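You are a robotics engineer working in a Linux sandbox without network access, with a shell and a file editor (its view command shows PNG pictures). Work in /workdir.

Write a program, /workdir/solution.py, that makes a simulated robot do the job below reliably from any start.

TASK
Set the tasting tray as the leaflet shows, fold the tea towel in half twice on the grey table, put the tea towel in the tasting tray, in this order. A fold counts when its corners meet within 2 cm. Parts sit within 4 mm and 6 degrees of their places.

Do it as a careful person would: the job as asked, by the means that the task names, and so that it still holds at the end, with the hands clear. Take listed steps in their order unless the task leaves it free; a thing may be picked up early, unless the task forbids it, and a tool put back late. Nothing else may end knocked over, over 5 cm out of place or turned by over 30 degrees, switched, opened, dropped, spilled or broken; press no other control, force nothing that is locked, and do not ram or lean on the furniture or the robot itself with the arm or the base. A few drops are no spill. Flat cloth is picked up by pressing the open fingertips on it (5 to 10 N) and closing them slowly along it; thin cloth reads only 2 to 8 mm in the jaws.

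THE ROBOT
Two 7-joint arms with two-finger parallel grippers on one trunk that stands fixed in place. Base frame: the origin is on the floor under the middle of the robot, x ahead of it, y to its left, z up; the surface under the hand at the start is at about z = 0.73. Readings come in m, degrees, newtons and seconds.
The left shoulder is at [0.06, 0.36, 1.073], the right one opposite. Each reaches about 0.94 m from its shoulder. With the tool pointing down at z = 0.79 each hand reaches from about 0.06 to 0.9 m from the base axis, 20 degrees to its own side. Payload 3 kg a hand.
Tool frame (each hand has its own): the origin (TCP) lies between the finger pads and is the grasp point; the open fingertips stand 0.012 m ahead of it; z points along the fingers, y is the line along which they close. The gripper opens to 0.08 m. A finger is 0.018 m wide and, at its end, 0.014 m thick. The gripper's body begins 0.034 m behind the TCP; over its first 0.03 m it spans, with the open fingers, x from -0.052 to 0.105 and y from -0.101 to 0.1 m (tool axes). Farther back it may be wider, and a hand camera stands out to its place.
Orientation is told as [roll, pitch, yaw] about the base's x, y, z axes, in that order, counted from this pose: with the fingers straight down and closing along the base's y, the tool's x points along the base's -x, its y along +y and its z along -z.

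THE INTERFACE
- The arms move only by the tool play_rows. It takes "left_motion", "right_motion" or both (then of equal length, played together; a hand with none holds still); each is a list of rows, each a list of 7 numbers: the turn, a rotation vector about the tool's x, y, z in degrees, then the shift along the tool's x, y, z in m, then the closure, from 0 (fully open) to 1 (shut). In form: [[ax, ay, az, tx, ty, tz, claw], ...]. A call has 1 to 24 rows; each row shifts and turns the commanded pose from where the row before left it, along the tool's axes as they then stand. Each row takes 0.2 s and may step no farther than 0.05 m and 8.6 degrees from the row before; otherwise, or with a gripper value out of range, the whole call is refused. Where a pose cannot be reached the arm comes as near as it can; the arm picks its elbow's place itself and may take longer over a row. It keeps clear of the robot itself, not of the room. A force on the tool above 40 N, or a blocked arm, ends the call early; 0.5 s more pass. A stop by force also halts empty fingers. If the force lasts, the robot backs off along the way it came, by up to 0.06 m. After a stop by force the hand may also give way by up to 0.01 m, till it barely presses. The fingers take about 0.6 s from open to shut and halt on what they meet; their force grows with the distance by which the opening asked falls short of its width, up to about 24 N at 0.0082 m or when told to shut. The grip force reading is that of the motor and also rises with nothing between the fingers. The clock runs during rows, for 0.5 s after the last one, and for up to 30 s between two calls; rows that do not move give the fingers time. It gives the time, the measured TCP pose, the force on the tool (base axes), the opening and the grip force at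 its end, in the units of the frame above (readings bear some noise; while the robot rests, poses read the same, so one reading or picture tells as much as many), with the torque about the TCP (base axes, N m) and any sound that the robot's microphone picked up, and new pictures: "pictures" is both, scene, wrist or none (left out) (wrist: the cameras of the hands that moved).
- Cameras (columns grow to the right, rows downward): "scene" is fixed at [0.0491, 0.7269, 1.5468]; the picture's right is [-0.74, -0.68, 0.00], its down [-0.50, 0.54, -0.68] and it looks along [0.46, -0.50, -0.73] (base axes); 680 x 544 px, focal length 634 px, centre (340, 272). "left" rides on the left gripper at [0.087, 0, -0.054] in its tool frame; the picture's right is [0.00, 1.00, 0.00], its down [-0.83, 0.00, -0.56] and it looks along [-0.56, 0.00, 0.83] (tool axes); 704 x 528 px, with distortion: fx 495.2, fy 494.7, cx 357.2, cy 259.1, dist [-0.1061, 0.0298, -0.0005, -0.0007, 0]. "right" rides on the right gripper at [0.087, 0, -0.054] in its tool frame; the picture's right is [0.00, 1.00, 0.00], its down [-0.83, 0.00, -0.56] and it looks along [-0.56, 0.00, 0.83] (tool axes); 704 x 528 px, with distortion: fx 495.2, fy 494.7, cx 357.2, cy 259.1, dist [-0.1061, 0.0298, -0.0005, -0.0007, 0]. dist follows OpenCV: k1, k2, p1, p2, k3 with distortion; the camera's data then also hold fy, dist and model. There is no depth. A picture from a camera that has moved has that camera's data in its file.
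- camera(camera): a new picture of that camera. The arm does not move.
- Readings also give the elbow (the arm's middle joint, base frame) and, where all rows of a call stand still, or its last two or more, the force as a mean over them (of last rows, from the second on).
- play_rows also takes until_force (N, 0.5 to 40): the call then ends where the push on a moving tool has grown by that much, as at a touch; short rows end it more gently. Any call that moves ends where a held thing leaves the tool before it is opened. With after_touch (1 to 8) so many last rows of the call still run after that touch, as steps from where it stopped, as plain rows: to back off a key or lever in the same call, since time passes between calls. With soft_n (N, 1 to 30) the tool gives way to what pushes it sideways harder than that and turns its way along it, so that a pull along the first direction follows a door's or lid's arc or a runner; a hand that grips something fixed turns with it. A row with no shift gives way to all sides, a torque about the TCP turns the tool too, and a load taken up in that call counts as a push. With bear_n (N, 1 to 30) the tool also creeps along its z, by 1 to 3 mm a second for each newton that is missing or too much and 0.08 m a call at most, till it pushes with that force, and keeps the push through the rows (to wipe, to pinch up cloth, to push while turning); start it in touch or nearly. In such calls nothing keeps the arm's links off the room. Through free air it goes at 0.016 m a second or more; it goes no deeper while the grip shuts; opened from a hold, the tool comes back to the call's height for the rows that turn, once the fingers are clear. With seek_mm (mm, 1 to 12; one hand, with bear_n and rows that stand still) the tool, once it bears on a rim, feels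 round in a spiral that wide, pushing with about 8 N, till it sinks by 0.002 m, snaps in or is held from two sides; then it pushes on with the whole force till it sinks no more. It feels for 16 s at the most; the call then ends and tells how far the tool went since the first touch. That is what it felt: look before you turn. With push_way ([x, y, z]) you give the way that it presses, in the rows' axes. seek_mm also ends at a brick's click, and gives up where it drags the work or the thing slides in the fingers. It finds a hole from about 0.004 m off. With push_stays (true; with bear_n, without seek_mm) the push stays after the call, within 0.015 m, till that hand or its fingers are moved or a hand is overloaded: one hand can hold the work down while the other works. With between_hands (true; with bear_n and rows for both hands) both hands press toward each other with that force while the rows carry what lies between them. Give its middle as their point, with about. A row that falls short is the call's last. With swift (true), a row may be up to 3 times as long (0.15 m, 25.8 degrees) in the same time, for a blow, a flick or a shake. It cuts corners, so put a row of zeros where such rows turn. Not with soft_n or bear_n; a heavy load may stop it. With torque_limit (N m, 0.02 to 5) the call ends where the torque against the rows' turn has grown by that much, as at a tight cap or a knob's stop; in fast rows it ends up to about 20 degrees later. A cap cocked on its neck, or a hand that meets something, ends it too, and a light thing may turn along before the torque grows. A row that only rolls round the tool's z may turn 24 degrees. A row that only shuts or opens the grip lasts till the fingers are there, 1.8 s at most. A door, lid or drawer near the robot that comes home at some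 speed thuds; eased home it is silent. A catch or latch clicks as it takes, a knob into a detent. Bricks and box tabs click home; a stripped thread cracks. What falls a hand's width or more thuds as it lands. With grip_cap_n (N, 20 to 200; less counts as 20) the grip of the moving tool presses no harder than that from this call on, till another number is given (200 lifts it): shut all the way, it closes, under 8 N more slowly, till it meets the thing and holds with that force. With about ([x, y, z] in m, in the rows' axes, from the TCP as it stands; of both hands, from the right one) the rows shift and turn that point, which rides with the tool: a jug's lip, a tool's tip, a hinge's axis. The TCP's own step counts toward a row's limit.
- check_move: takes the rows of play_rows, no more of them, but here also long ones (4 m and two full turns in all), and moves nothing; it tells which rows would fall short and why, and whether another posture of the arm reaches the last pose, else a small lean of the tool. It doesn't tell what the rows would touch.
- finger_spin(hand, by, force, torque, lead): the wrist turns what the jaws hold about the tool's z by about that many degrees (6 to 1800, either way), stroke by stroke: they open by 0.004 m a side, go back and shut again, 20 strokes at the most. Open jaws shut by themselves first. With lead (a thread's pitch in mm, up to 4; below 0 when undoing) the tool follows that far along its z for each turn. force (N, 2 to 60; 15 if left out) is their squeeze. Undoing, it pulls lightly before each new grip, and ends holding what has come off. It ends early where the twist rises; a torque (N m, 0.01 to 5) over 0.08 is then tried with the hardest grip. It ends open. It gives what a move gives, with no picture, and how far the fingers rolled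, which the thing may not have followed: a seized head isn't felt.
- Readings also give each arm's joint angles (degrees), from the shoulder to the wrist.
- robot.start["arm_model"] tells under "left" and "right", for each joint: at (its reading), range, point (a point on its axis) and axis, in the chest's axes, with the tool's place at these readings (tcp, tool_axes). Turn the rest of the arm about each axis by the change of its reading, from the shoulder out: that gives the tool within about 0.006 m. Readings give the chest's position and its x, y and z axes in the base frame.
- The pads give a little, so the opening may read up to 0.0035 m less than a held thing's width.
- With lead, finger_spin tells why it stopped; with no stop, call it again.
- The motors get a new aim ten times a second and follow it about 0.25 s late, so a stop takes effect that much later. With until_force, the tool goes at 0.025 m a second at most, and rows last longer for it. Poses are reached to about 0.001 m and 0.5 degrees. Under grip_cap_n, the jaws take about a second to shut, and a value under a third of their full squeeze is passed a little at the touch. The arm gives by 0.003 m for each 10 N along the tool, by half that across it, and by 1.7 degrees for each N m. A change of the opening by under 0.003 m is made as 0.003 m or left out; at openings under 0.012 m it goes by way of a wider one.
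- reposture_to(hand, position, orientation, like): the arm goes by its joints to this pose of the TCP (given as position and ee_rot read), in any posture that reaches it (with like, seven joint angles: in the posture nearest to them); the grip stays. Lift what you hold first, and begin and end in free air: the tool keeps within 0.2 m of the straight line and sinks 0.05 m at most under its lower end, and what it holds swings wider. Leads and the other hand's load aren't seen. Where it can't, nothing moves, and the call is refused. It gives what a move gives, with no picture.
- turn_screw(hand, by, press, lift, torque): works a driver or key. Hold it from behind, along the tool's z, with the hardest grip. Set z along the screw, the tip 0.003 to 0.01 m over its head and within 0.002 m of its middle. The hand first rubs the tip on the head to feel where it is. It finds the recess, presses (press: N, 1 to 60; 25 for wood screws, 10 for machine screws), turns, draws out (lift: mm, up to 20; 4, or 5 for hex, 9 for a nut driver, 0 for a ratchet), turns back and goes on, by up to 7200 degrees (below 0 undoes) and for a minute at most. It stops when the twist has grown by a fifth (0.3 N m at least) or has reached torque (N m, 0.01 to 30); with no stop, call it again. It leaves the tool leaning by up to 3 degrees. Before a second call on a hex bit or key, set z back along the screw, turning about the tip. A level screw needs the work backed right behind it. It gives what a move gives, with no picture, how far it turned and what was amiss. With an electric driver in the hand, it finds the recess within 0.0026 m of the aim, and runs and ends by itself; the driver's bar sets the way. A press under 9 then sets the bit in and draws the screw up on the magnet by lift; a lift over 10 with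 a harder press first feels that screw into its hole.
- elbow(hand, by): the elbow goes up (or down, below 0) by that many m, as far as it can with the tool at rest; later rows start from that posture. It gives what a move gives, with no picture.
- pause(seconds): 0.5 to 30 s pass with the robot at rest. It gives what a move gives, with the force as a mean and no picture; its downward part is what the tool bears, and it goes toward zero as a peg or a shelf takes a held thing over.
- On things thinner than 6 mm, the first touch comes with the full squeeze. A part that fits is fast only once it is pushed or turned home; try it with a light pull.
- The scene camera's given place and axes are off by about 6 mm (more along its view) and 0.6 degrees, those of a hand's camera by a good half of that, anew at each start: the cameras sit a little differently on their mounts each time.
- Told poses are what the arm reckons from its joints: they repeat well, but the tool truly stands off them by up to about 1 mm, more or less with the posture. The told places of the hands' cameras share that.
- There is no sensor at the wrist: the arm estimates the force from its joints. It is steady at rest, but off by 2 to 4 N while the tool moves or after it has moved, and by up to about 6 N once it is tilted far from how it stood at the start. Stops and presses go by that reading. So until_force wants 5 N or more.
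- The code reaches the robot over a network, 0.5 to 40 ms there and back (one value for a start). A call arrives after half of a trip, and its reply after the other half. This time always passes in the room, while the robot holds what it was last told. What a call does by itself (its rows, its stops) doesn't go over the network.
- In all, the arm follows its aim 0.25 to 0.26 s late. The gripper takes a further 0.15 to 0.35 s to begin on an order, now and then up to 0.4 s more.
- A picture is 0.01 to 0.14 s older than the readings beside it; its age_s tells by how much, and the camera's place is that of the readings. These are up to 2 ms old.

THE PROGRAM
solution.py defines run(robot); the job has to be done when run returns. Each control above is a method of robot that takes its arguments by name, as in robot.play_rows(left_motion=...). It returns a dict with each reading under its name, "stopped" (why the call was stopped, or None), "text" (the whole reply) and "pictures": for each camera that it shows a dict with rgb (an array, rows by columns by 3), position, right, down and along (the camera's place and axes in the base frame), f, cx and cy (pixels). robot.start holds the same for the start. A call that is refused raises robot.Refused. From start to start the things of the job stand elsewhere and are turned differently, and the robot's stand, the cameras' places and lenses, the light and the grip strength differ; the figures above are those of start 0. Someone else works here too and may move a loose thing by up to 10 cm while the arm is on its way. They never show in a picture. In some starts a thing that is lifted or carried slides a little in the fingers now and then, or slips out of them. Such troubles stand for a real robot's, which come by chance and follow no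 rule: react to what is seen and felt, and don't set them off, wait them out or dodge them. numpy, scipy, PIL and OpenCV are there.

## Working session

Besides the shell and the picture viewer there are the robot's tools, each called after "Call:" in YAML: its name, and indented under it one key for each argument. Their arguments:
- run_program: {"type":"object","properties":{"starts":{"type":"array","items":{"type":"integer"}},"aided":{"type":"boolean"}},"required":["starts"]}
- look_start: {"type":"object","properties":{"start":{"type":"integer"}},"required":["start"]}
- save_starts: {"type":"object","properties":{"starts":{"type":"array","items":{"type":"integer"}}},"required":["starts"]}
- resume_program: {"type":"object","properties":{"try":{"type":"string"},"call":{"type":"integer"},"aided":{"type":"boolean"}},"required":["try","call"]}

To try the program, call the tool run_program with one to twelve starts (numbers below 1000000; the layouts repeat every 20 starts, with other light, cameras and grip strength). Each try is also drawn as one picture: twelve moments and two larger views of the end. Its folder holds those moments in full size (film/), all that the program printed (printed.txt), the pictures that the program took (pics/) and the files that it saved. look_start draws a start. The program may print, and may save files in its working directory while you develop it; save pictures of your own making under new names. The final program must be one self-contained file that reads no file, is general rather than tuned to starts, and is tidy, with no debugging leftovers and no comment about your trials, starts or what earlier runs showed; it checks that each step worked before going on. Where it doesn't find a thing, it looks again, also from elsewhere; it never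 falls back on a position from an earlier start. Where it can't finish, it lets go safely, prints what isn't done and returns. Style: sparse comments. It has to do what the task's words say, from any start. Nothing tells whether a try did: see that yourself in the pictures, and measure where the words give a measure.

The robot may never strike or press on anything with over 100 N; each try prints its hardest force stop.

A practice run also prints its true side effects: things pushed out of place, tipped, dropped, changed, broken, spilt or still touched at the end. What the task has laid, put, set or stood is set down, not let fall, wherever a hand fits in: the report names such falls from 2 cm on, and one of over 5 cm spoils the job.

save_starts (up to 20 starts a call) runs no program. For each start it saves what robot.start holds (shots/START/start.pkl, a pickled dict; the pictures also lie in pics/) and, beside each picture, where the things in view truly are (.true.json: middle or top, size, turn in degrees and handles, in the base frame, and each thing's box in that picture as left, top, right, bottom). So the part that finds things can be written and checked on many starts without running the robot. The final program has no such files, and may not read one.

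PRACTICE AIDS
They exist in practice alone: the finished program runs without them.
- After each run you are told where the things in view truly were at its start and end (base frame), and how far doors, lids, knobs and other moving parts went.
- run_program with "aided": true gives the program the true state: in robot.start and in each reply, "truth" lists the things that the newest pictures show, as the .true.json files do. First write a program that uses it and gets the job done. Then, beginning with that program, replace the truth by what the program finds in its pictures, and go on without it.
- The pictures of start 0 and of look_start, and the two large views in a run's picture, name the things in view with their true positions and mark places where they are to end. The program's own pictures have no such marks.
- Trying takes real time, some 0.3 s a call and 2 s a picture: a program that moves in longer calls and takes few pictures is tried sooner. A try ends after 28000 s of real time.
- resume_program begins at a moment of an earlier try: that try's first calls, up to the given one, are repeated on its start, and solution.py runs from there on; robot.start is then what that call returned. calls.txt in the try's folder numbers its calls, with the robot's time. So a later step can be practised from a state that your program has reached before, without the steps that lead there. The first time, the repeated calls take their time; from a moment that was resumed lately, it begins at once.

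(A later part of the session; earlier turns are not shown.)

View /workdir/view/a.png

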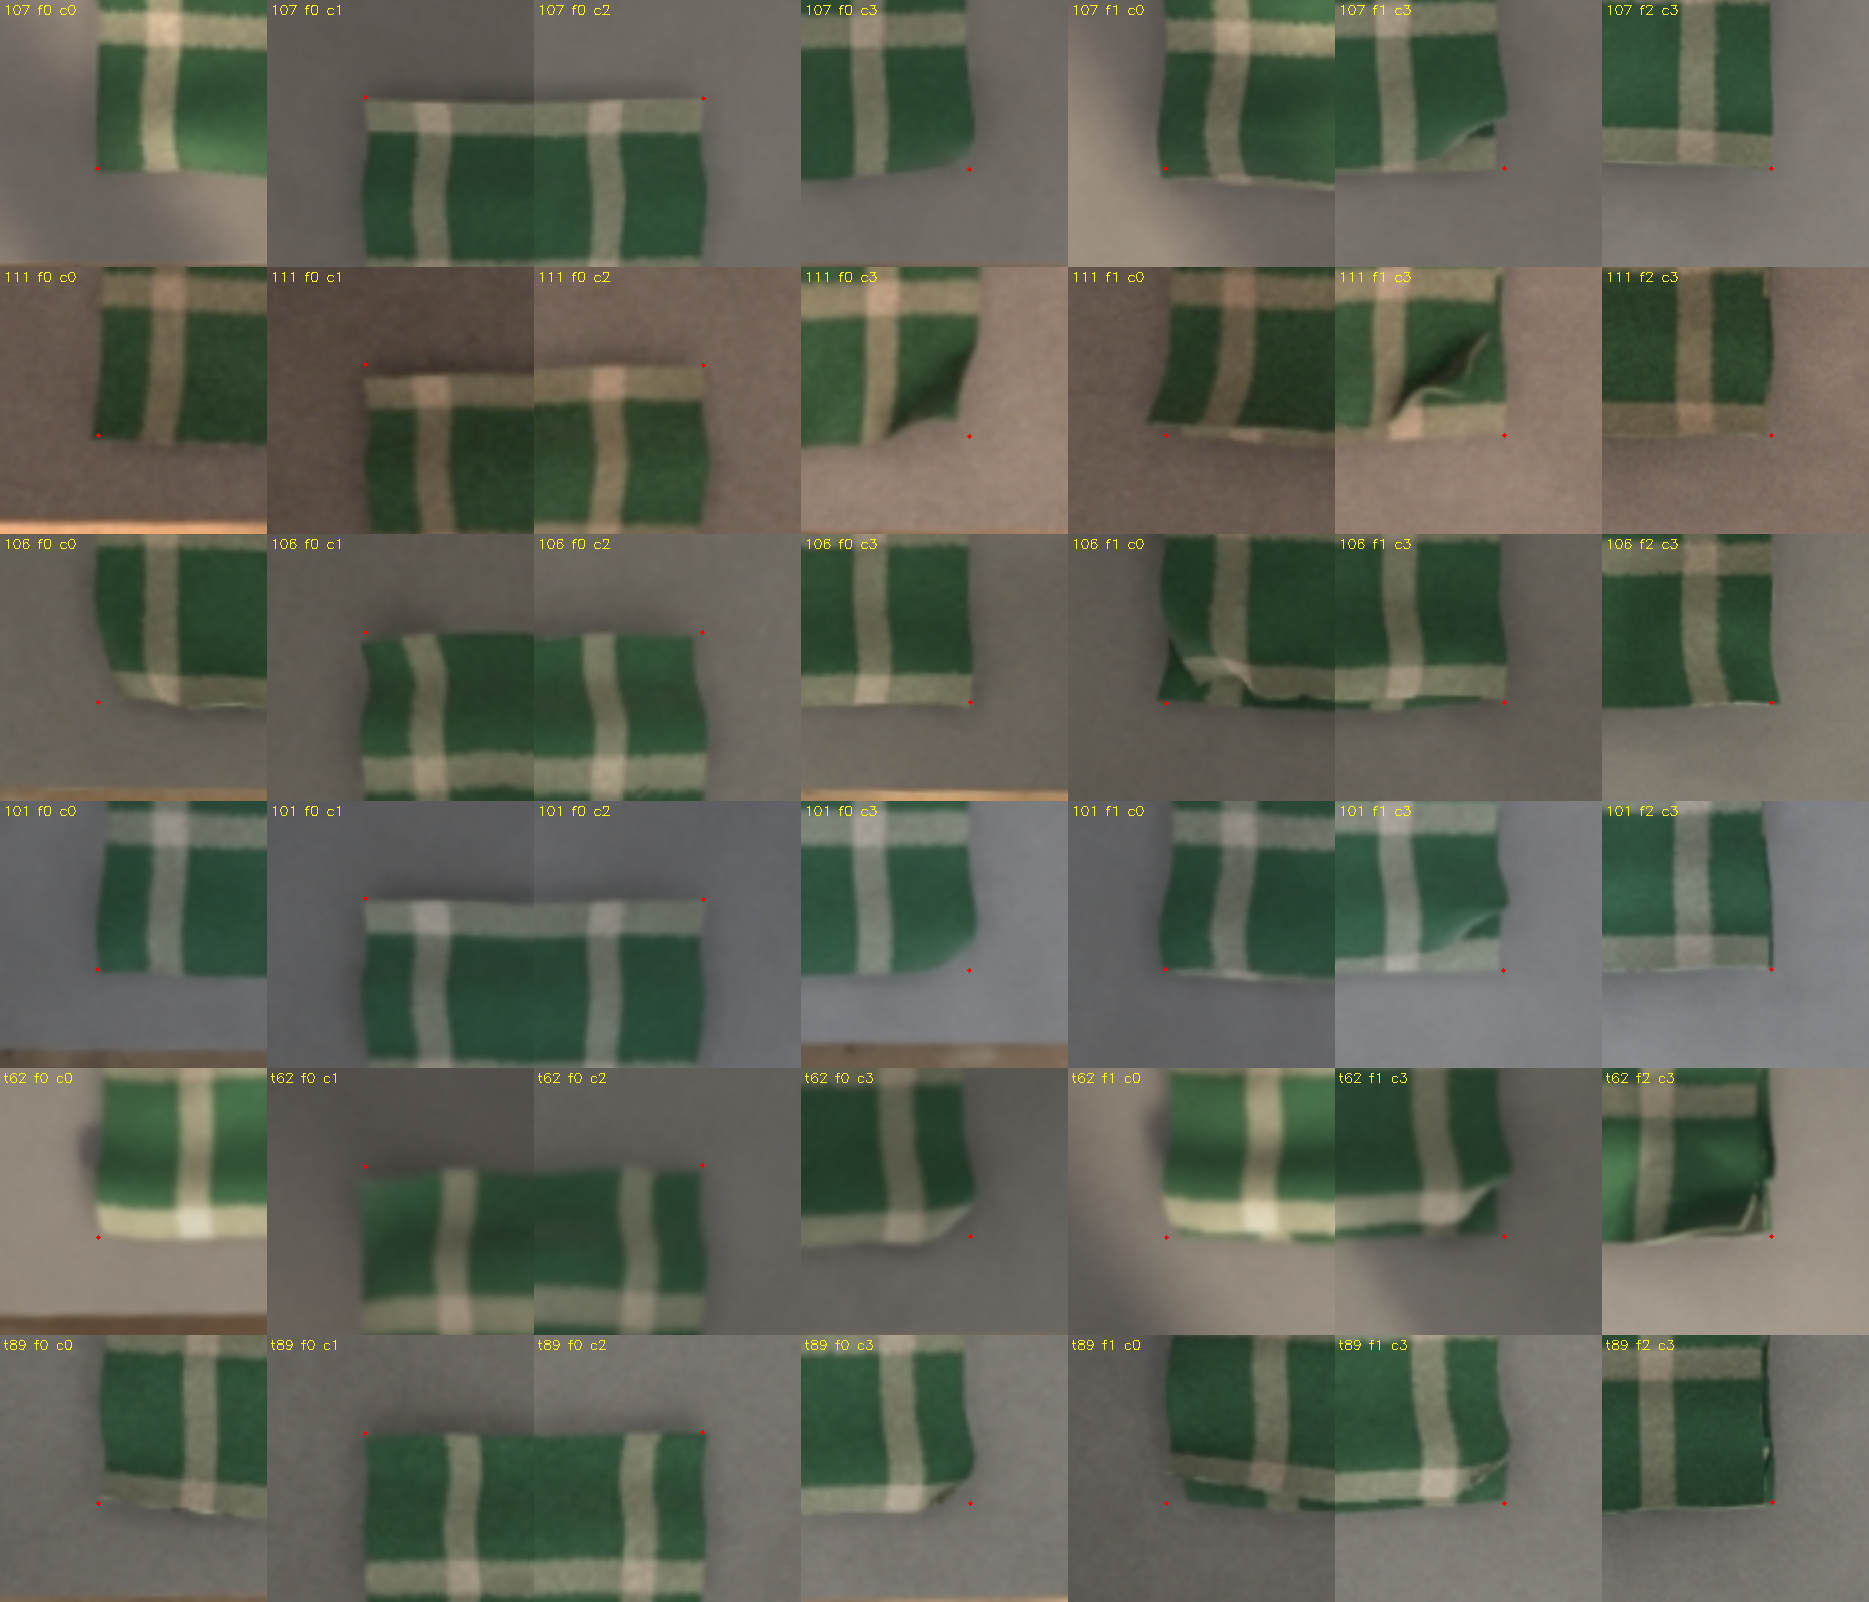

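```bash
cd /workdir && wc -l src/* && cat src/60_towel.py
```

```text
    85 src/00_head.py
   151 src/10_view.py
   273 src/20_parts.py
   103 src/25_fallen.py
   316 src/30_arms.py
   474 src/40_tray.py
   138 src/50_cloth.py
   695 src/60_towel.py
    47 src/70_main.py
  2282 total

# ---------------------------------------------------------------- folding the towel

# Axes to lean the hand about: any, the one that keeps both fingertips equally high, and the pinched ridge.
ANY, LEVEL, RIDGE = tuple(range(0, 360, 30)), (90, 270), (0, 180)
FACING = {"left": -90.0, "right": 90.0}
STRIP_OVERHANG, PACKET_OVERHANG = 0.021, 0.019
# The second fold's way as (share of the run, height, roll).
FLIP = (((0.035, 0.04, -70), (0.15, 0.105, -48), (0.325, 0.148, -22), (0.5, 0.157, 0)),
        ((0.675, 0.14, 22), (0.87, 0.072, 42), (1, 0.04, 35)))


@dataclass
class Grip:
    xy: np.ndarray
    yaw: float
    opening: float = 0.05
    still: tuple = (0.0, 0.0)
    pitch: float = 0.0


def sides(corners):
    """Lengths of the left, far, right and near side."""
    return np.linalg.norm(np.roll(corners, -1, 0) - corners, axis=1)


def diagonals(corners):
    return np.linalg.norm(corners[:2] - corners[2:], axis=1)


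def bisector(corners, k):
    return unit(unit(corners[k - 1] - corners[k]) + unit(corners[k - 3] - corners[k]))


def crease(corners):
    """(middle, heading, length) of the line that best folds the far corners onto the near ones."""
    spans = corners[1:3] - corners[::3]
    offset = (corners[0] + corners[1] - corners[2] - corners[3]) / 2
    turns = heading(offset) + np.arange(-10, 10, 0.1)
    turn = min(turns, key=lambda t: (offset @ way(t + 90)) ** 2 + np.mean((spans @ way(t)) ** 2))
    return corners.mean(0), turn, np.linalg.norm(offset)


def leant(lean, yaw):
    """The tool's axes with the wrist so many degrees farther from the robot than the fingers."""
    return Rotation.from_euler("y", lean, degrees=True).as_matrix() @ tool(yaw)


def abreast(y, gap, places):
    """Points for both hands, side by side, at each (x, height)."""
    return {hand: [at(np.array([x, y]) + gap / 2 * OUTWARD[hand], z) for x, z in places] for hand in HANDS}


class TowelFolder:
    def __init__(self, bench):
        self.bench, self.arms = bench, bench.arms
        self.folds = 0
        self.tips_tried = 0
        self.misses = 0
        self.spreads = 0
        self.turns = 0
        self.all_turns = 0
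        self.turned = False
        self.pulls = 0
        self.refolds = 0
        self.length = LONG
        self.lined_up = False
        self.place = bench.tray.spot(0.13, 0.5)

    # The free part of the table: from its near edge to the leaflet, and leftwards from the tray.
    @property
    def near(self):
        edge = self.bench.near_edge
        return edge[0] + edge[1] * (self.right + 0.3) if edge else self.bench.tray.row[0] - 0.093

    @property
    def far(self):
        feet = [self.bench.leaflet_x(self.right + y) for y in (0.05, 0.45)] if self.bench.leaflet else []
        return min(feet + [self.near + 0.42])

    @property
    def right(self):
        return max(self.bench.tray.spot(ahead, 0.105)[1] for ahead in (-0.04, 0.32))

    @property
    def lane(self):
        return float(np.clip(0.52, self.near + 0.17, self.far - 0.17))

    @property
    def flat_place(self):
        return np.array([self.near + np.clip(0.63 - self.near, 0.16, 0.17), self.centre_line(0.35)])

    def centre_line(self, room):
        """Where both arms work easily on something that needs this much room from the tray."""
        return max(self.right + room, np.interp(self.near, (0.25, 0.47), (-0.02, 0.08)))

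    def posture(self, hand, point, yaw, bearings=ANY, pitch=0.0):
        """(cost, axes) with the least lean that the arm needs here, about one of these axes."""
        body = hand_points(0.05)
        body = body[body[:, 2] < -0.03]
        best = (np.inf, None)
        for lean in range(0, 41 if bearings == LEVEL else 76, 5):
            if lean / 40 > best[0]:
                break
            for bearing in bearings if lean else (0,):
                axes = Rotation.from_rotvec(np.radians(lean) * np.r_[way(yaw + bearing), 0]).as_matrix() @ tool(yaw, pitch)
                effort = strain(hand, point, axes)
                cost = lean / (15 if bearings == LEVEL else 40) + effort ** 2 + 10 * max(0.0, effort - 0.7)
                if cost < best[0]:
                    points = body @ axes.T + point
                    over = points[points[:, 0] > self.near - 0.01, 2].min(initial=2) - TABLE
                    cost += 10 * ramp(min(self.bench.room(points), over), 0.01, -0.01)
                    best = min(best, (cost, axes), key=lambda b: b[0])
        return best

    def yaw(self, hand):
        return heading(self.arms.axes(hand)[:, 1]) - 90

    def holding(self, hand):
        return self.arms.opening[hand] == 0 and 0.0008 < self.arms.width(hand) < 0.025

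    def lead(self, paths, yaws, step=0.03, bearings=ANY, pitch=0.0):
        """Carry the towel along straight legs."""
        poses = {hand: [] for hand in paths}
        last = {hand: self.arms.point(hand) for hand in paths}
        for goals in zip(*paths.values()):
            count = int(max(np.linalg.norm(goal - last[hand]) for hand, goal in zip(paths, goals)) / 0.15) + 1
            for hand, goal in zip(paths, goals):
                points = np.linspace(last[hand], goal, count + 1)[1:]
                poses[hand] += [(p, self.posture(hand, p, yaws[hand], bearings, pitch)[1]) for p in points]
                last[hand] = goal
        self.carry(poses, step)

    def carry(self, poses, step):
        stopped = self.arms.follow(poses, step)
        if stopped or not all(map(self.holding, poses)):
            raise Trouble(f"the towel was not carried through ({stopped or 'it slipped out'})")
        if any(np.linalg.norm(self.arms.point(hand) - path[-1][0]) > 0.02 for hand, path in poses.items()):
            raise Trouble("a hand fell short with the towel")

    def press(self, hands, depth):
        """Feel down for the cloth and press on it; a stop ends the press of both hands, so both touch first."""
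        arms = self.arms
        for hand in hands:
            if not arms.move(hand, at(arms.point(hand), 0.004), step=0.004, until_force=8):
                raise Trouble("the fingers did not reach the towel")
        arms.shift(hands, -depth * UP)
        note("   press", [(round((arms.point(h)[2] - TABLE) * 1e3, 1), round(arms.force(h)[2])) for h in hands])

    def work_fingers(self, openings, still):
        """Open or shut slowly while pressing; a stop by force halts the fingers, so go on after it."""
        if still is None:
            self.arms.grip_each(dict.fromkeys(openings, 0.018))
        for _ in range(3 if still else 0):
            stroke = max(abs(self.arms.width(hand) - opening) for hand, opening in openings.items())
            if stroke < 0.012 or not self.arms.grip_each(openings, int(stroke / 0.0037), still):
                break
            note("  halted", [self.arms.width(h) for h in openings])
        self.arms.grip_each(openings)

    def bite(self, depth, still):
        """Press, shut the fingers and lift a little; still tells for each hand which finger keeps its place."""
        arms, hands = self.arms, list(still)
        self.press(hands, max(depth, min(0.0025 + 0.0012 * self.misses, 0.005)))
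        self.work_fingers(dict.fromkeys(hands, 0.0), still if np.any(list(still.values())) else None)
        if all(map(self.holding, hands)):
            arms.shift(hands, 0.02 * UP, 0.005)
        note("  pinched", [arms.width(h) for h in hands])
        if not all(map(self.holding, hands)):
            self.let_go(hands)
            raise Trouble("the towel is not in the fingers")
        self.misses = 0

    def hover(self, grips, pile=0.025):
        """Bring the fingers just over the cloth; pile is how high it may lie there."""
        for hand, grip in grips.items():
            self.arms.opening[hand] = grip.opening
            axes = self.posture(hand, at(grip.xy, 0.013), grip.yaw, LEVEL, grip.pitch)[1]
            self.bench.travel(hand, at(grip.xy, pile + 0.05), axes, step=0.048)
            self.arms.move(hand, at(grip.xy, pile + 0.015), axes, 0.02)

    def pinch(self, grips, pile=0.025, depth=0.0025):
        self.hover(grips, pile)
        self.bite(depth, {hand: grip.still for hand, grip in grips.items()})

    def tip_grip(self, hand, tip):
        """Across a narrow tip, else along one of its edges."""
        self.tips_tried += 1
        xy = tip.point + 0.02 * tip.inward
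        turns = (0, 180) if tip.angle < 65 and self.tips_tried % 3 else (45, 135, -45, -135)
        yaw = min((wrap(heading(tip.inward) + turn) for turn in turns),
                  key=lambda y: self.posture(hand, at(xy, 0.013), y, LEVEL)[0] + abs(y - FACING[hand] / 2) / 200)
        note("  tip", hand, (tip.point * 1e3).round(), round(tip.angle), round(yaw))
        return {hand: Grip(xy, yaw)}

    def lift_off(self, hands):
        self.arms.follow({h: [(p, self.posture(h, p, self.yaw(h))[1])] for h in hands for p in [self.arms.point(h) + 0.07 * UP]}, 0.02)

    def let_go(self, hands):
        self.arms.grip(hands, 0.045)
        self.lift_off(hands)
        for hand in filter(self.snagged, hands):
            self.unhook(hand)

    def snagged(self, hand):
        """Whether green cloth hides one of the dark fingertips from the hand's camera."""
        view, half = self.arms.look(hand), self.arms.width(hand) / 2
        pad = block((0.009, 0.009), (half + 0.002, half + 0.011), (-0.003, 0.009), 0.002)
        colours = [sample(view.rgb, view.project(carried(view.hand, pad * [1, side, 1]))) for side in (-1, 1)]
        return max((hues(rgb)[0] < -0.3).mean() for rgb in colours) > 0.5

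    def unhook(self, hand):
        """Hold the towel's tail with the other hand and draw the finger out of the cloth."""
        arms, other = self.arms, other_hand(hand)
        end = at((self.lane, self.right + 0.33) + 0.19 * OUTWARD[hand], 0.1)
        arms.move(hand, end, self.posture(hand, end, FACING[hand])[1])
        tail = self.cloth_at(other, end[:2] - 0.25 * OUTWARD[hand], 0.46).farthest(end)
        self.pinch(self.tip_grip(other, tail), 0.035)
        arms.shift([hand], 0.4 * unit(end - arms.point(other) + 0.3 * UP), until_force=15)
        self.let_go([other])

    def cloth_at(self, hand, xy, distance, yaw=0.0):
        view = self.bench.look_at(hand, at(xy + 0.11 * distance * way(yaw)), distance, yaw)
        return Cloth(view, Grid.around(xy, 0.42, 0.001), self.bench.tray)

    def look(self):
        """The whole towel, with both hands clear of it."""
        bench = self.bench
        elsewhere = [bench.tray.spot(*spot) for spot in ((0.13, 0.5), (0.18, 0.05), (0.2, 0.75), (0.0, 0.3), (0.35, 0.3))]
        for xy in [self.place] + elsewhere:
            for distance in ((0.52, 0.46, 0.34)[self.folds], 0.56, 0.62):
                hand, other = HANDS if xy[1] > self.right + 0.03 else HANDS[::-1]
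                if dist(self.arms.point(other), PARK[other]) > 0.02:
                    bench.park(other)
                cloth = self.cloth_at(hand, xy, distance)
                if cloth.area < 0.004 or (cloth.middle > [self.far + 0.1, self.right + 0.85]).any():
                    break
                self.place = xy = cloth.middle
                if cloth.whole or distance > 0.6:
                    return cloth
        raise Trouble("the towel was not found")

    def fetch(self, cloth):
        """Bring the towel over from the tray's side."""
        self.bench.park("left")
        self.pinch({"right": Grip(cloth.deepest(), 90.0, 0.04)}, 0.06)
        above = at((self.lane, self.right + 0.3), 0.45)
        self.lead({"right": [at(self.arms.point("right"), 0.45), above, at(above, 0.07)]}, FACING)
        self.let_go(["right"])
        self.place = above[:2]

    def trail(self, height):
        """Let the towel hang from the left hand and draw it over the table's edge; the tip of its tail is then a corner."""
        start = np.array([self.near, max(self.right + 0.14, -0.12)])
        held = self.arms.point("left")
        self.lead({"left": [at(held, 0.25), at((held[:2] + start) / 2, 0.48), at(start - [0.05, 0], 0.48), at(start - [0.05, 0], height - 0.06)]}, FACING, 0.04)
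        self.arms.wait(0.5)
        rec(self, "hang")
        path = ((0.1, 0.02, height - 0.03), (0.32, 0.08, height), (0.31, 0.25, 0.75 * height), (0.29, 0.44, 0.06))
        self.lead({"left": [at(start + [x, y], z) for x, y, z in path]}, FACING, 0.03)
        self.place = start + [0.2, 0.26]
        return self.arms.point("left")

    def open_out(self, cloth):
        """Get hold of two opposite corners and lay the towel down as two triangles."""
        arms, deepest, self.lined_up = self.arms, cloth.deepest(), False
        if self.bench.tray.gap(deepest[None])[0] < 0.01 or self.posture("left", at(deepest, 0.013), -90, LEVEL)[0] > 4:
            return self.fetch(cloth)
        tip = cloth.farthest(cloth.middle + [0.05, 0])
        first = deepest if self.folds else tip.point + 0.06 * tip.inward
        self.pinch({"left": Grip(first, min(heading(tip.inward), wrap(heading(tip.inward) + 180), key=lambda y: abs(y + 45)))}, 0.04)
        self.refolds += self.folds > 0
        self.folds = self.spreads = self.turns = 0
        end = self.trail(0.27)
        for least in (0.39, 0.37, 0.3):
            self.let_go(["left"])
            tail = self.look().farthest(end)
            rec(self, "tail", tail=tail.point, length=dist(tail.point, end), angle=tail.angle)
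            self.pinch(self.tip_grip("left", tail), 0.035)
            end = self.trail(0.36)
            tail = self.cloth_at("right", self.place - [0.04, 0.18], 0.46, 20).farthest(end)
            rec(self, "tail", tail=tail.point, length=dist(tail.point, end), angle=tail.angle)
            if dist(tail.point, end) > least:
                break
            self.bench.park("right")
        else:
            raise Trouble("the towel does not hang out")
        self.pinch(self.tip_grip("right", tail), 0.035)
        gap = dist(*map(arms.point, HANDS))
        y, end = self.centre_line(0.37), np.clip(0.36, self.near + 0.05, self.far - 0.29)
        self.lead({hand: [arms.point(hand) + 0.08 * UP] for hand in HANDS}, {hand: self.yaw(hand) for hand in HANDS})
        self.lead(abreast(y - 0.03, gap, [(self.lane, 0.35)]), FACING)
        gap = self.tauten(0.485)
        rec(self, "diagonal", gap=gap)
        gap -= 0.008 + 0.3 * max(0.0, gap - LONG)
        self.lead(abreast(y, gap, [(self.far - 0.03, 0.32)] + self.downhill(end, 0.025)), FACING)
        self.let_go(HANDS)
        self.place = np.array([end + 0.12, y])

    def downhill(self, end, height):
        """From before the leaflet towards the robot, gently at first so that the tail trails."""
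        return [(end + (self.far - 0.03 - end) * run, height + (0.27 - height) * drop)
                for run, drop in ((1, 1), (0.68, 0.8), (0.38, 0.54), (0.14, 0.24), (0, 0))]
< truncated lines 315-451 >
...he near and the far half, let both hang, and lay them down one on the other."""
        arms, half, lean = self.arms, SHORT / 2, 55
        middle, turn, length = crease(corners)
        self.pinch({hand: Grip(middle - (length / 2 - 0.007) * way(yaw), yaw, 0.045)
                    for hand, yaw in (("left", turn - 180), ("right", turn))}, 0.02, 0.004)
        rec(self, "held")
        self.folds, self.length = 1, LONG
        gap, y = dist(*map(arms.point, HANDS)) + 0.001, self.centre_line(0.42)
        self.draw(middle[1], gap, [(middle[0] - self.near, half + 0.045, 0)])
        rec(self, "hung")
        self.draw(y, gap, [(-0.04, half + 0.045, 0), (-0.04, half - 0.035, lean)], 0.03)
        self.draw(y, gap, [(0.03, half * 0.58, lean), (half * 0.62, 0.08, lean), (half - 0.015, 0.08, lean)])
        self.draw(y, gap, [(half + 0.025, 0.06, 0.8 * lean), (half + 0.045, 0.04, 0.58 * lean)], 0.01)
        rec(self, "laid")
        self.place = np.array([self.near + 0.045 + half / 2, y])
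        arms.grip(HANDS, 0.03)
        arms.shift(HANDS, np.array([0.025, 0, 0]), 0.005)
        arms.shift(HANDS, 0.05 * UP, 0.02)

    def beyond_end(self, xy):
        return xy[1] - np.polyval(self.bench.left_end[::-1], xy[0])

    def overhang(self, corners):
        """How far the strip stands out over the table's end; it droops there, so go by its other end."""
        left, right = corners[:2].mean(0), corners[2:].mean(0)
        if self.beyond_end(left) < -0.01:
            self.length = dist(left, right)
        return self.beyond_end(right + self.length * unit(left - right))

    def push_out(self, corners):
        """Slide the strip by its leading end until it stands out a little over the table's end."""
        along = unit(corners[0] + corners[1] - corners[2] - corners[3])
        xy, shift = corners[:2].mean(0) - 0.06 * along, STRIP_OVERHANG - self.overhang(corners)
        if shift < 0:
            xy, shift = corners[2:].mean(0) + 0.06 * along, shift - 0.05
        self.slide("left", xy, heading(along) - 180, [(xy + shift * along, heading(along) - 180)], 0.001)
        self.place = corners.mean(0) + shift * along

    def fold_across(self, corners):
        """Take the strip's overhanging end flat between the fingers and turn it over onto the other end."""
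        arms = self.arms
        along = unit(corners[0] + corners[1] - corners[2] - corners[3])
        edge = corners[0] - 0.06 * normal(along)
        start = edge + (0.0145 - self.beyond_end(edge)) * along
        length = self.length - 2 * (self.overhang(corners) - 0.0145) - 0.01

        def pose(run, height, roll):
            return at(start - run * along, height), spin(heading(along) - 90) @ tool(0, 0, roll)

        arms.untangle("left")
        arms.opening["left"] = 0.07
        for poses, step in (([pose(-0.06, 0.2, -40), pose(-0.07, 0.005, -80)], 0.04), ([pose(0.0035, 0.005, -80)], 0.02)):
            if arms.follow({"left": poses}, step) or np.linalg.norm(arms.point("left") - poses[-1][0]) > 0.006:
                raise Trouble("the hand did not reach the table's end")
        arms.opening["left"] = 0.02
        arms.move("left", *pose(0, 0.005, -80))
        arms.grip(["left"], 0.0)
        rec(self, "clamped")
        for leg in FLIP:
            self.carry({"left": [pose(share * length, height, roll) for share, height, roll in leg]}, 0.018)
        self.folds, self.place = 2, (corners[:2].mean(0) + 3 * corners[2:].mean(0)) / 4
        arms.grip(["left"], 0.036)
        arms.follow({"left": [pose(length + 0.03, 0.045, 35), pose(length + 0.05, 0.1, 35)]}, 0.008)

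    def turn_packet(self, corners):
        """Slide the packet round until its open short end stands out a little over the table's near edge."""
        self.bench.park("left")
        self.bench.find_tray()
        middle, facing = corners.mean(0), heading(corners[1] + corners[2] - corners[0] - corners[3]) + 90
        self.length = sides(corners)[1::2].mean()
        self.place = np.array([self.near - PACKET_OVERHANG + self.length / 2, self.right + 0.27])
        self.lined_up, self.pulls, self.misses = True, 0, 0
        turning = np.array([self.near + 0.145, (middle[1] + self.place[1]) / 2])
        self.slide("right", middle, facing, [(turning, 45), ((turning[0] - 0.02, self.place[1]), -3), (self.place, -3)])

    def misfit(self, corners):
        """The shift and the turn by which the packet is off its place at the table's edge, where its end may droop."""
        x, y = corners[::3].mean(0)
        x = min(x, corners[1:3, 0].mean() - self.length + 0.009)
        return np.array([x - self.near + PACKET_OVERHANG, y - self.right - 0.27]), heading(corners[0] - corners[3]) - 90

    def line_up(self, corners):
        self.bench.park("left")
        middle, (shift, turn) = corners.mean(0), self.misfit(corners)
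        self.place, self.pulls = middle - shift - [0, self.length / 2 * np.radians(turn)], self.pulls + 1
        self.slide("right", middle, turn, [(self.place, 0)])

    def scoop(self, y):
        """Rest one finger on the packet and bring the other up under its overhanging end; returns how deep it is held."""
        arms = self.arms
        # Where the table stands close to the robot, the hand has no room to lean far.
        lean, depth = (np.interp(self.near, (0.27, 0.315, 0.36), v) for v in ((16, 27, 40), (0.048, 0.03, 0.018)))
        resting, back = np.array([depth, 0.006]), -way(lean)

        def pose(lower, upper=resting):
            """From the fingertips' places, as (x from the table's edge, height)."""
            axes, (x, height) = leant(-heading(upper - lower), 90), (upper + lower) / 2
            return at((self.near + x, y), height) - 0.012 * axes[:, 2], axes, dist(upper, lower)

        first, *path = [pose(resting + back * min(0.079, (x - depth) / back[0])) for x in (-0.036, -0.014)]
        last = np.array([0.3 * depth - 0.003, 0.0035])
        path += [pose(np.array(tip)) for tip in ((-0.009, -0.006), (-0.004, 0.0015), last)]
        point, axes, arms.opening["right"] = first
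        self.bench.travel("right", point + 0.06 * UP, axes, step=0.048)
        arms.move("right", point + 0.012 * UP, axes, 0.02)
        if arms.move("right", point, axes, 0.004):
            raise Trouble("the hand did not get under the packet")
        for goal in [p for p in path if p[2] > 0.02] + [pose(last, last + 0.018 * way(15))]:
            arms.follow({"right": [goal]}, 0.002)
            note("   scoop", round(goal[2] * 1e3), round(arms.width("right") * 1e3), arms.force("right"), ((arms.point("right") - goal[0]) * 1e3).round(1), arms.now["stopped"])
        arms.grip(["right"], 0.0)
        arms.wait(0.5)
        return depth

    def left_behind(self, xy):
        """Whether cloth still lies at this spot of the table's edge."""
        view = self.arms.look("left")
        points = at(xy) + block((-0.01, 0.008), (-0.025, 0.025), (0, 0), 0.002)
        share = (hues(sample(view.rgb, view.project(points)))[0] < -0.3).mean()
        rec(self, "behind", xy=xy, share=share)
        note("  behind", round(share, 2), self.arms.width("right"), spy(self, False))
        return share > 0.25

    def put_in_tray(self, corners):
        """Lift the packet by all its layers, turn it round so that the same face stays up, and trail it into the tray."""
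        arms, tray = self.arms, self.bench.tray
        share = SHARE + 0.05 * self.misses
        y, watched = corners[0, 1] + share * (corners[3, 1] - corners[0, 1]), (self.near, corners[0, 1] - 0.035)
        arms.opening["left"] = 0.08
        distance = np.interp(self.near, (0.22, 0.37), (0.62, 0.38))
        self.bench.travel("left", *self.bench.viewpoint("left", at(watched), distance, -90, -15), slack=0.07)
        depth = self.scoop(y)
        point, axes = arms.pose("right")
        self.carry({"right": [(point + [0.035, 0, 0.075], axes)]}, 0.012)
        if self.left_behind(watched):
            self.carry({"right": [(point + [0.004, 0, 0.01], axes)]}, 0.008)
            arms.grip(["right"], 0.035)
            arms.shift(["right"], np.array([-0.025, 0, 0.005]), 0.008)
            self.lift_off(["right"])
            raise Trouble("a layer was left behind")
        self.misses, self.lined_up = 0, False
        self.carry({"right": [(at((self.near + 0.065, y), 0.16), axes), (at((self.near + 0.11, y), 0.26), tool(90))]}, 0.018)
        # It hangs askew, its middle under the fingers, and is trailed in along that line.
        slant = np.array([0.097, (share - 0.5) * SHORT / 2])
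        end, hang = np.array([0.252 - 0.35 * depth, slant[1]]), np.abs(unit(slant)) @ [0.207, (1 - share) * SHORT / 2]
        start = tray.spot(*(end - (hang - 0.032) * unit(slant)))
        self.lead({"right": [at(tray.spot(0.11, 0.2), hang + 0.06)]}, {"right": 0.0}, 0.02, LEVEL)
        self.lead({"right": [at(tray.spot(0.1, 0.08), hang + 0.06), at(start, hang + 0.05)]}, {"right": tray.yaw - 90}, 0.02, LEVEL)
        arms.wait(0.5)
        rec(self, "over")
        self.place = tray.spot(0.185, 0)
        path = at(start, hang), at(tray.spot(*end), 0.04)
        self.carry({"right": [(p, self.leaning({"right": p}, {"right": tray.yaw - 90}, 0)["right"]) for p in path]}, 0.012)
        rec(self, "down")
        arms.grip(["right"], 0.03)
        arms.shift(["right"], np.r_[0.025 * way(tray.yaw), 0.004], 0.006)
        arms.shift(["right"], 0.07 * UP, 0.02)

    def is_rectangle(self, cloth, corners, width, length, slack, ragged):
        turn = heading(corners[0] + corners[1] - corners[2] - corners[3]) - 90
        return (cloth.whole and abs(turn) < (40 if self.lined_up else 20) and cloth.raggedness(corners) < ragged
                and np.abs(sides(corners) - [width, length] * 2).max() < slack)

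    def layers_meet(self, corners):
        """Layers that do not meet make the outline too wide or too long."""
        most = (SHORT / 2 + 0.008, LONG + 0.015) if self.folds == 1 else (SHORT / 2 + 0.02, LONG / 2 + 0.016)
        return self.refolds > 1 or (sides(corners) < most * 2).all()

    def lies_in_tray(self, cloth, corners):
        """A layer that has slid or tucked under shows in the outline."""
        neat = (np.abs(sides(corners) - [LONG / 2 + 0.002, SHORT / 2 + 0.002] * 2).max() < 0.014
                and cloth.raggedness(corners) < 0.016)
        return self.bench.tray.gap(cloth.outline).max() < 0.01 and cloth.area > 0.024 and (neat or self.refolds > 1)

    def flatten(self, cloth, corners):
        """Every corner is pressed flat by a spread, so spread, turn over and spread again before folding."""
        lack = [SHORT, LONG] * 2 - sides(corners)
        neat = self.turns and self.is_rectangle(cloth, corners, SHORT, LONG, 0.025, 0.025)
        smooth = max(cloth.raggedness(corners), lack.max() - 0.003) < 0.009 + 0.001 * max(0, self.all_turns - 3)
        if cloth.area > 0.09:
            self.folds = 0
        if neat and self.turned and self.misses < 3:
            self.spread(cloth, corners[1:3], normal(unit(corners[1] - corners[2])))
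        elif neat and lack.max() > 0.007 and self.pulls < 3:
            self.stretch(corners, lack.argmax())
        elif neat and smooth:
            if (np.ptp(diagonals(corners)) > 0.007 or dist(corners.mean(0), self.flat_place) > 0.025) and self.pulls < 6:
                self.square_up(corners)
            else:
                self.fold_lengthwise(corners)
        elif (self.spreads and self.turns < 4 and self.misses < 5 and cloth.whole and cloth.area > 0.09
              and abs(lack[3]) < 0.07 and abs(heading(corners[0] - corners[3]) - 90) < 25):
            self.turn_over(corners)
        elif not self.folds and self.spreads < 3 and self.misses < 3 and cloth.area > 0.055 and (edge := cloth.long_edge()):
            self.spread(cloth, *edge)
        else:
            self.open_out(cloth)

    def step(self):
        """Look, and do what the towel's shape calls for; returns whether it lies folded in the tray."""
        cloth = self.look()
        corners = cloth.corners()
        note("LOOK", self.folds, "s%dt%d" % (self.spreads, self.turns), "area %.4f" % cloth.area, cloth.whole, (sides(corners) * 1e3).round(), (diagonals(corners) * 1e3).round(), "rag %.0f" % (cloth.raggedness(corners) * 1e3), spy(self, False))
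        rec(self, "look", False, corners=corners, folds=self.folds, area=cloth.area, rag=cloth.raggedness(corners))
        if self.folds == 2 and self.lies_in_tray(cloth, corners):
            return True
        if self.lined_up and self.misses < 4 and self.is_rectangle(cloth, corners, LONG / 2, SHORT / 2, 0.05, 0.04):
            shift, turn = self.misfit(corners)
            if (abs(shift[0]) > 0.0035 or abs(shift[1]) > 0.04 or abs(turn) > 3.5) and self.pulls < 5:
                self.line_up(corners)
            else:
                self.put_in_tray(corners)
        elif (self.folds == 2 and self.is_rectangle(cloth, corners, SHORT / 2, LONG / 2, 0.05, 0.04)
              and self.layers_meet(corners) and self.bench.tray.gap(corners).min() > 0.03):
            self.turn_packet(corners)
        elif self.folds == 1 and self.is_rectangle(cloth, corners, SHORT / 2, LONG, 0.04, 0.04) and self.layers_meet(corners):
            if not self.bench.left_end:
                self.bench.find_table_end(self.near + 0.2)
            if abs(self.overhang(corners) - STRIP_OVERHANG) > 0.005:
                self.push_out(corners)
            else:
                self.fold_across(corners)
        else:
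            self.flatten(cloth, corners)
        return False

    def recover(self):
        """Lower what is held onto the table and get the hands clear."""
        arms = self.arms
        held = [hand for hand in HANDS if self.holding(hand)]
        for hand in HANDS:
            if hand not in held:
                if arms.point(hand)[2] < TABLE + 0.1:
                    self.let_go([hand])
                arms.move(hand, arms.point(hand) + np.r_[0.12 * OUTWARD[hand], 0.05])
        if held:
            middle = np.mean([arms.point(hand) for hand in held], axis=0)
            self.place = np.array([self.lane, np.clip(middle[1], self.right + 0.27, self.right + 0.45)])
            if middle[2] > TABLE + 0.1 or middle[0] < self.near + 0.1:
                places = {hand: arms.point(hand)[:2] + self.place - middle[:2] for hand in held}
                for height in (max(middle[2] - TABLE, 0.3), 0.06):
                    arms.follow({h: [(p, self.posture(h, p, self.yaw(h))[1])] for h in held for p in [at(places[h], height)]}, 0.03)
            self.let_go(held)
        for hand in HANDS:
            arms.untangle(hand)

    def run(self):
        for _ in range(60):
            try:
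                if self.step():
                    return
            except Trouble as trouble:
                note("TROUBLE", trouble)
                self.misses += 1
                self.recover()
        raise Trouble("the towel could not be folded")
```

```bash
cd /workdir && cat src/50_cloth.py
```

```text
# ---------------------------------------------------------------- seeing the towel

LONG, SHORT = 0.442, 0.293


def normal(v):
    return np.array([-v[1], v[0]])


@dataclass
class Tip:
    point: np.ndarray
    inward: np.ndarray
    angle: float


class Cloth:
    """The towel's outline on a level plane, as one picture shows it."""

    def __init__(self, view, grid, tray, height=0.003):
        self.grid = grid
        rgb, valid = view.chart(grid, height)
        r, b = hues(blur(rgb, 1.0))
        grey = valid & (is_grey(r, b) > 0.5) & (rgb.mean(2) > 35)
        r, b = (v - (np.median(v[grey]) if grey.sum() > 2000 else 0) for v in (r, b))
        green = (-(r + b) / 2).astype(np.float32)
        local = tray.local(grid.points())
        allowed = valid & ~((local[..., 0] < 0.045) & (local[..., 1] < 0.125)) & (rgb.max(2) > 14)
        deep = allowed & (green > 0.15) & (r < -0.12) & (b < -0.05)
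        deep = cv2.morphologyEx(deep.astype(np.uint8), cv2.MORPH_OPEN, disc(2))
        beside = cv2.dilate(deep, disc(12))
        bare = grey & (beside == 0) & (np.abs(green) < 0.05)
        green -= cv2.blur(green * bare, (81, 81)) / (cv2.blur(bare.astype(np.float32), (81, 81)) + 0.01)
        # The pale stripes are only a little greener than the table.
        pale = allowed & (green > np.maximum(0.038, 0.45 * cv2.dilate(green * deep, disc(2)))) & (r < 0.05)
        mask = cv2.morphologyEx(pale.astype(np.uint8) & beside, cv2.MORPH_OPEN, disc(1))
        mask = cv2.morphologyEx(mask, cv2.MORPH_CLOSE, disc(7))
        contours = cv2.findContours(mask, cv2.RETR_EXTERNAL, cv2.CHAIN_APPROX_NONE)[0]
        contour = max(contours, key=cv2.contourArea, default=np.zeros((1, 1, 2), np.int32))
        self.mask = cv2.drawContours(np.zeros_like(mask), [contour], 0, 1, -1)
        self.area = self.mask.sum() * grid.cell ** 2
        self.middle = grid.xy(ndimage.center_of_mass(self.mask))
        self.outline = ndimage.gaussian_filter1d(grid.xy(contour[:, 0, ::-1]), 1.5, axis=0, mode="wrap")
        self.seen = grid.read(cv2.erode(np.pad(valid[1:-1, 1:-1], 1).astype(np.uint8), disc(3)), self.outline) > 0.5
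        self.whole = self.seen.mean() > 0.985
        a, c = slopes(blur(np.log(rgb[..., 0] + 8), 1.0))
        weave = (a + 1j * c) ** 4 / (a * a + c * c + 1e-6) ** 1.5 * cv2.erode(self.mask, disc(3))
        self.weave = [blur(v, 9) for v in (weave.real, weave.imag, np.abs(weave))]

    def covers(self, xy):
        return self.grid.read(self.mask, np.asarray(xy)) > 0.5

    def tips(self, arm):
        """The outline's convex corners, judged over so many cells."""
        points = self.outline
        before, after = (np.roll(points, n, 0) - points for n in (arm, -arm))
        before, after = (v / (np.linalg.norm(v, axis=1)[:, None] + 1e-9) for v in (before, after))
        angle = np.degrees(np.arccos(np.clip((before * after).sum(1), -1, 1)))
        angle[~self.covers(points + 0.006 * (before + after)) | ~self.seen] = 180
        sharp = (angle < 130) & (angle == ndimage.minimum_filter1d(angle, 61, mode="wrap"))
        return [Tip(points[k], unit(before[k] + after[k]), angle[k]) for k in np.nonzero(sharp)[0]]

    def farthest(self, origin):
        """The outline's tip that lies farthest from this point."""
        point = self.outline[np.linalg.norm(self.outline - origin[:2], axis=1).argmax()]
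        ring = point + 0.055 * np.array([way(turn) for turn in range(0, 360, 3)])
        inside = self.covers(ring)
        return Tip(point, unit((ring[inside] - point).sum(0) + 0.01 * (self.middle - point)), 360 * inside.mean())

    def deepest(self):
        return self.grid.xy(np.unravel_index(cv2.distanceTransform(self.mask, cv2.DIST_L2, 3).argmax(), self.mask.shape))

    def checks(self, points):
        """The way that the checks run at these points, as a fourfold angle in complex form."""
        real, imag, total = (self.grid.read(v, points) for v in self.weave)
        return (real + 1j * imag) / (total + 1e-3)

    def long_edge(self):
        """(ends, way into the towel) of the neatest long edge that lies on top, on the far side; the checks run with it."""
        best = (np.inf, None)
        for corner, end in permutations(self.tips(28) + self.tips(42), 2):
            along, length = unit(end.point - corner.point), dist(corner.point, end.point)
            side = np.sign(corner.inward @ normal(along)) * normal(along)
            if (70 < corner.angle < 128 and 0.35 < corner.inward @ along < 0.92 and end.inward @ along < -0.3
                    and side[0] < -0.6 and 0.78 * LONG < length < 1.06 * LONG):
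                ways = self.checks(corner.point + 0.028 * side + np.arange(0.04, 0.27, 0.01)[:, None] * along)
                first = ways[:5].mean()
                parallel = (first / complex(*along) ** 4).real / (abs(first) + 0.02)
                steady = (ways[11:].mean() * first.conjugate()).real / (abs(first) + 0.1)
                flaws = abs(length - LONG) / 0.02 + sum(max(0, tip.angle - 98) for tip in (corner, end)) / 15
                note("   edge", (corner.point * 1e3).round(), (end.point * 1e3).round(), round(steady, 2), round(parallel, 2), round(flaws, 2))
                free = not self.covers(corner.point - 0.009 * side + np.arange(0.03, 0.075, 0.01)[:, None] * along).any()
                if parallel > 0.4 and steady > 0.25:
                    best = min(best, (flaws - 3 * free - 10 * steady - 5 * parallel, ((corner.point, end.point), side)), key=lambda e: e[0])
        return best[1]

    def side(self, start, end):
        """The outline near the start of this side, as a line (point, direction)."""
        along = unit(end - start)
        run, off = (self.outline - start) @ along, (self.outline - start) @ normal(along)
        step = np.roll(self.outline, 5, 0) - np.roll(self.outline, -5, 0)
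        near = (run > 0.012) & (run < 0.08) & (np.abs(off) < 0.03) & self.seen
        near &= np.abs(step @ along) > 2 * np.abs(step @ normal(along))
        if near.sum() < 15:
            return None
        middle = np.median(self.outline[near], axis=0)
        if np.ptp(run[near]) < 0.04:
            return middle, along
        line = cv2.fitLine((self.outline[near] * 1e3).astype(np.float32), cv2.DIST_L1, 0, 0.01, 0.01).ravel()
        return line[2:] / 1e3, line[:2].astype(float)

    def corner(self, guess, first, second):
        """Where the two sides meet that run from about here in these directions, or None."""
        for _ in range(2):
            lines = [self.side(guess, guess + direction) for direction in (first, second)]
            if not all(lines) or abs(lines[0][1] @ normal(lines[1][1])) < 0.5:
                return None
            (p, u), (q, v) = lines
            guess = p + u * ((q - p) @ normal(v)) / (u @ normal(v))
        return guess

    def corners(self):
        """Near left, far left, far right and near right, taking the outline for a rectangle."""
        box = cv2.boxPoints(cv2.minAreaRect((self.outline * 1e3).astype(np.float32))).astype(float) / 1e3
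        middle = box.mean(0)
        box = sorted(box, key=lambda p: -heading(p - middle))
        box = [self.outline[((self.outline - middle) @ (unit(box[k] - box[k - 1]) + unit(box[k] - box[k - 3]))).argmax()]
               for k in range(4)]
        fitted = [self.corner(box[k], box[k - 1] - box[k], box[k - 3] - box[k]) for k in range(4)]
        return np.array([rough if fine is None else fine for rough, fine in zip(box, fitted)])

    def raggedness(self, corners):
        """How far the outline and the figure of these corners part."""
        figure = np.concatenate([np.linspace(corners[k - 1], corners[k], 150) for k in range(4)])
        gaps = np.linalg.norm(figure[:, None] - self.outline[::2], axis=2)
        return float(max(gaps.min(0).max(), gaps.min(1).max()))
```

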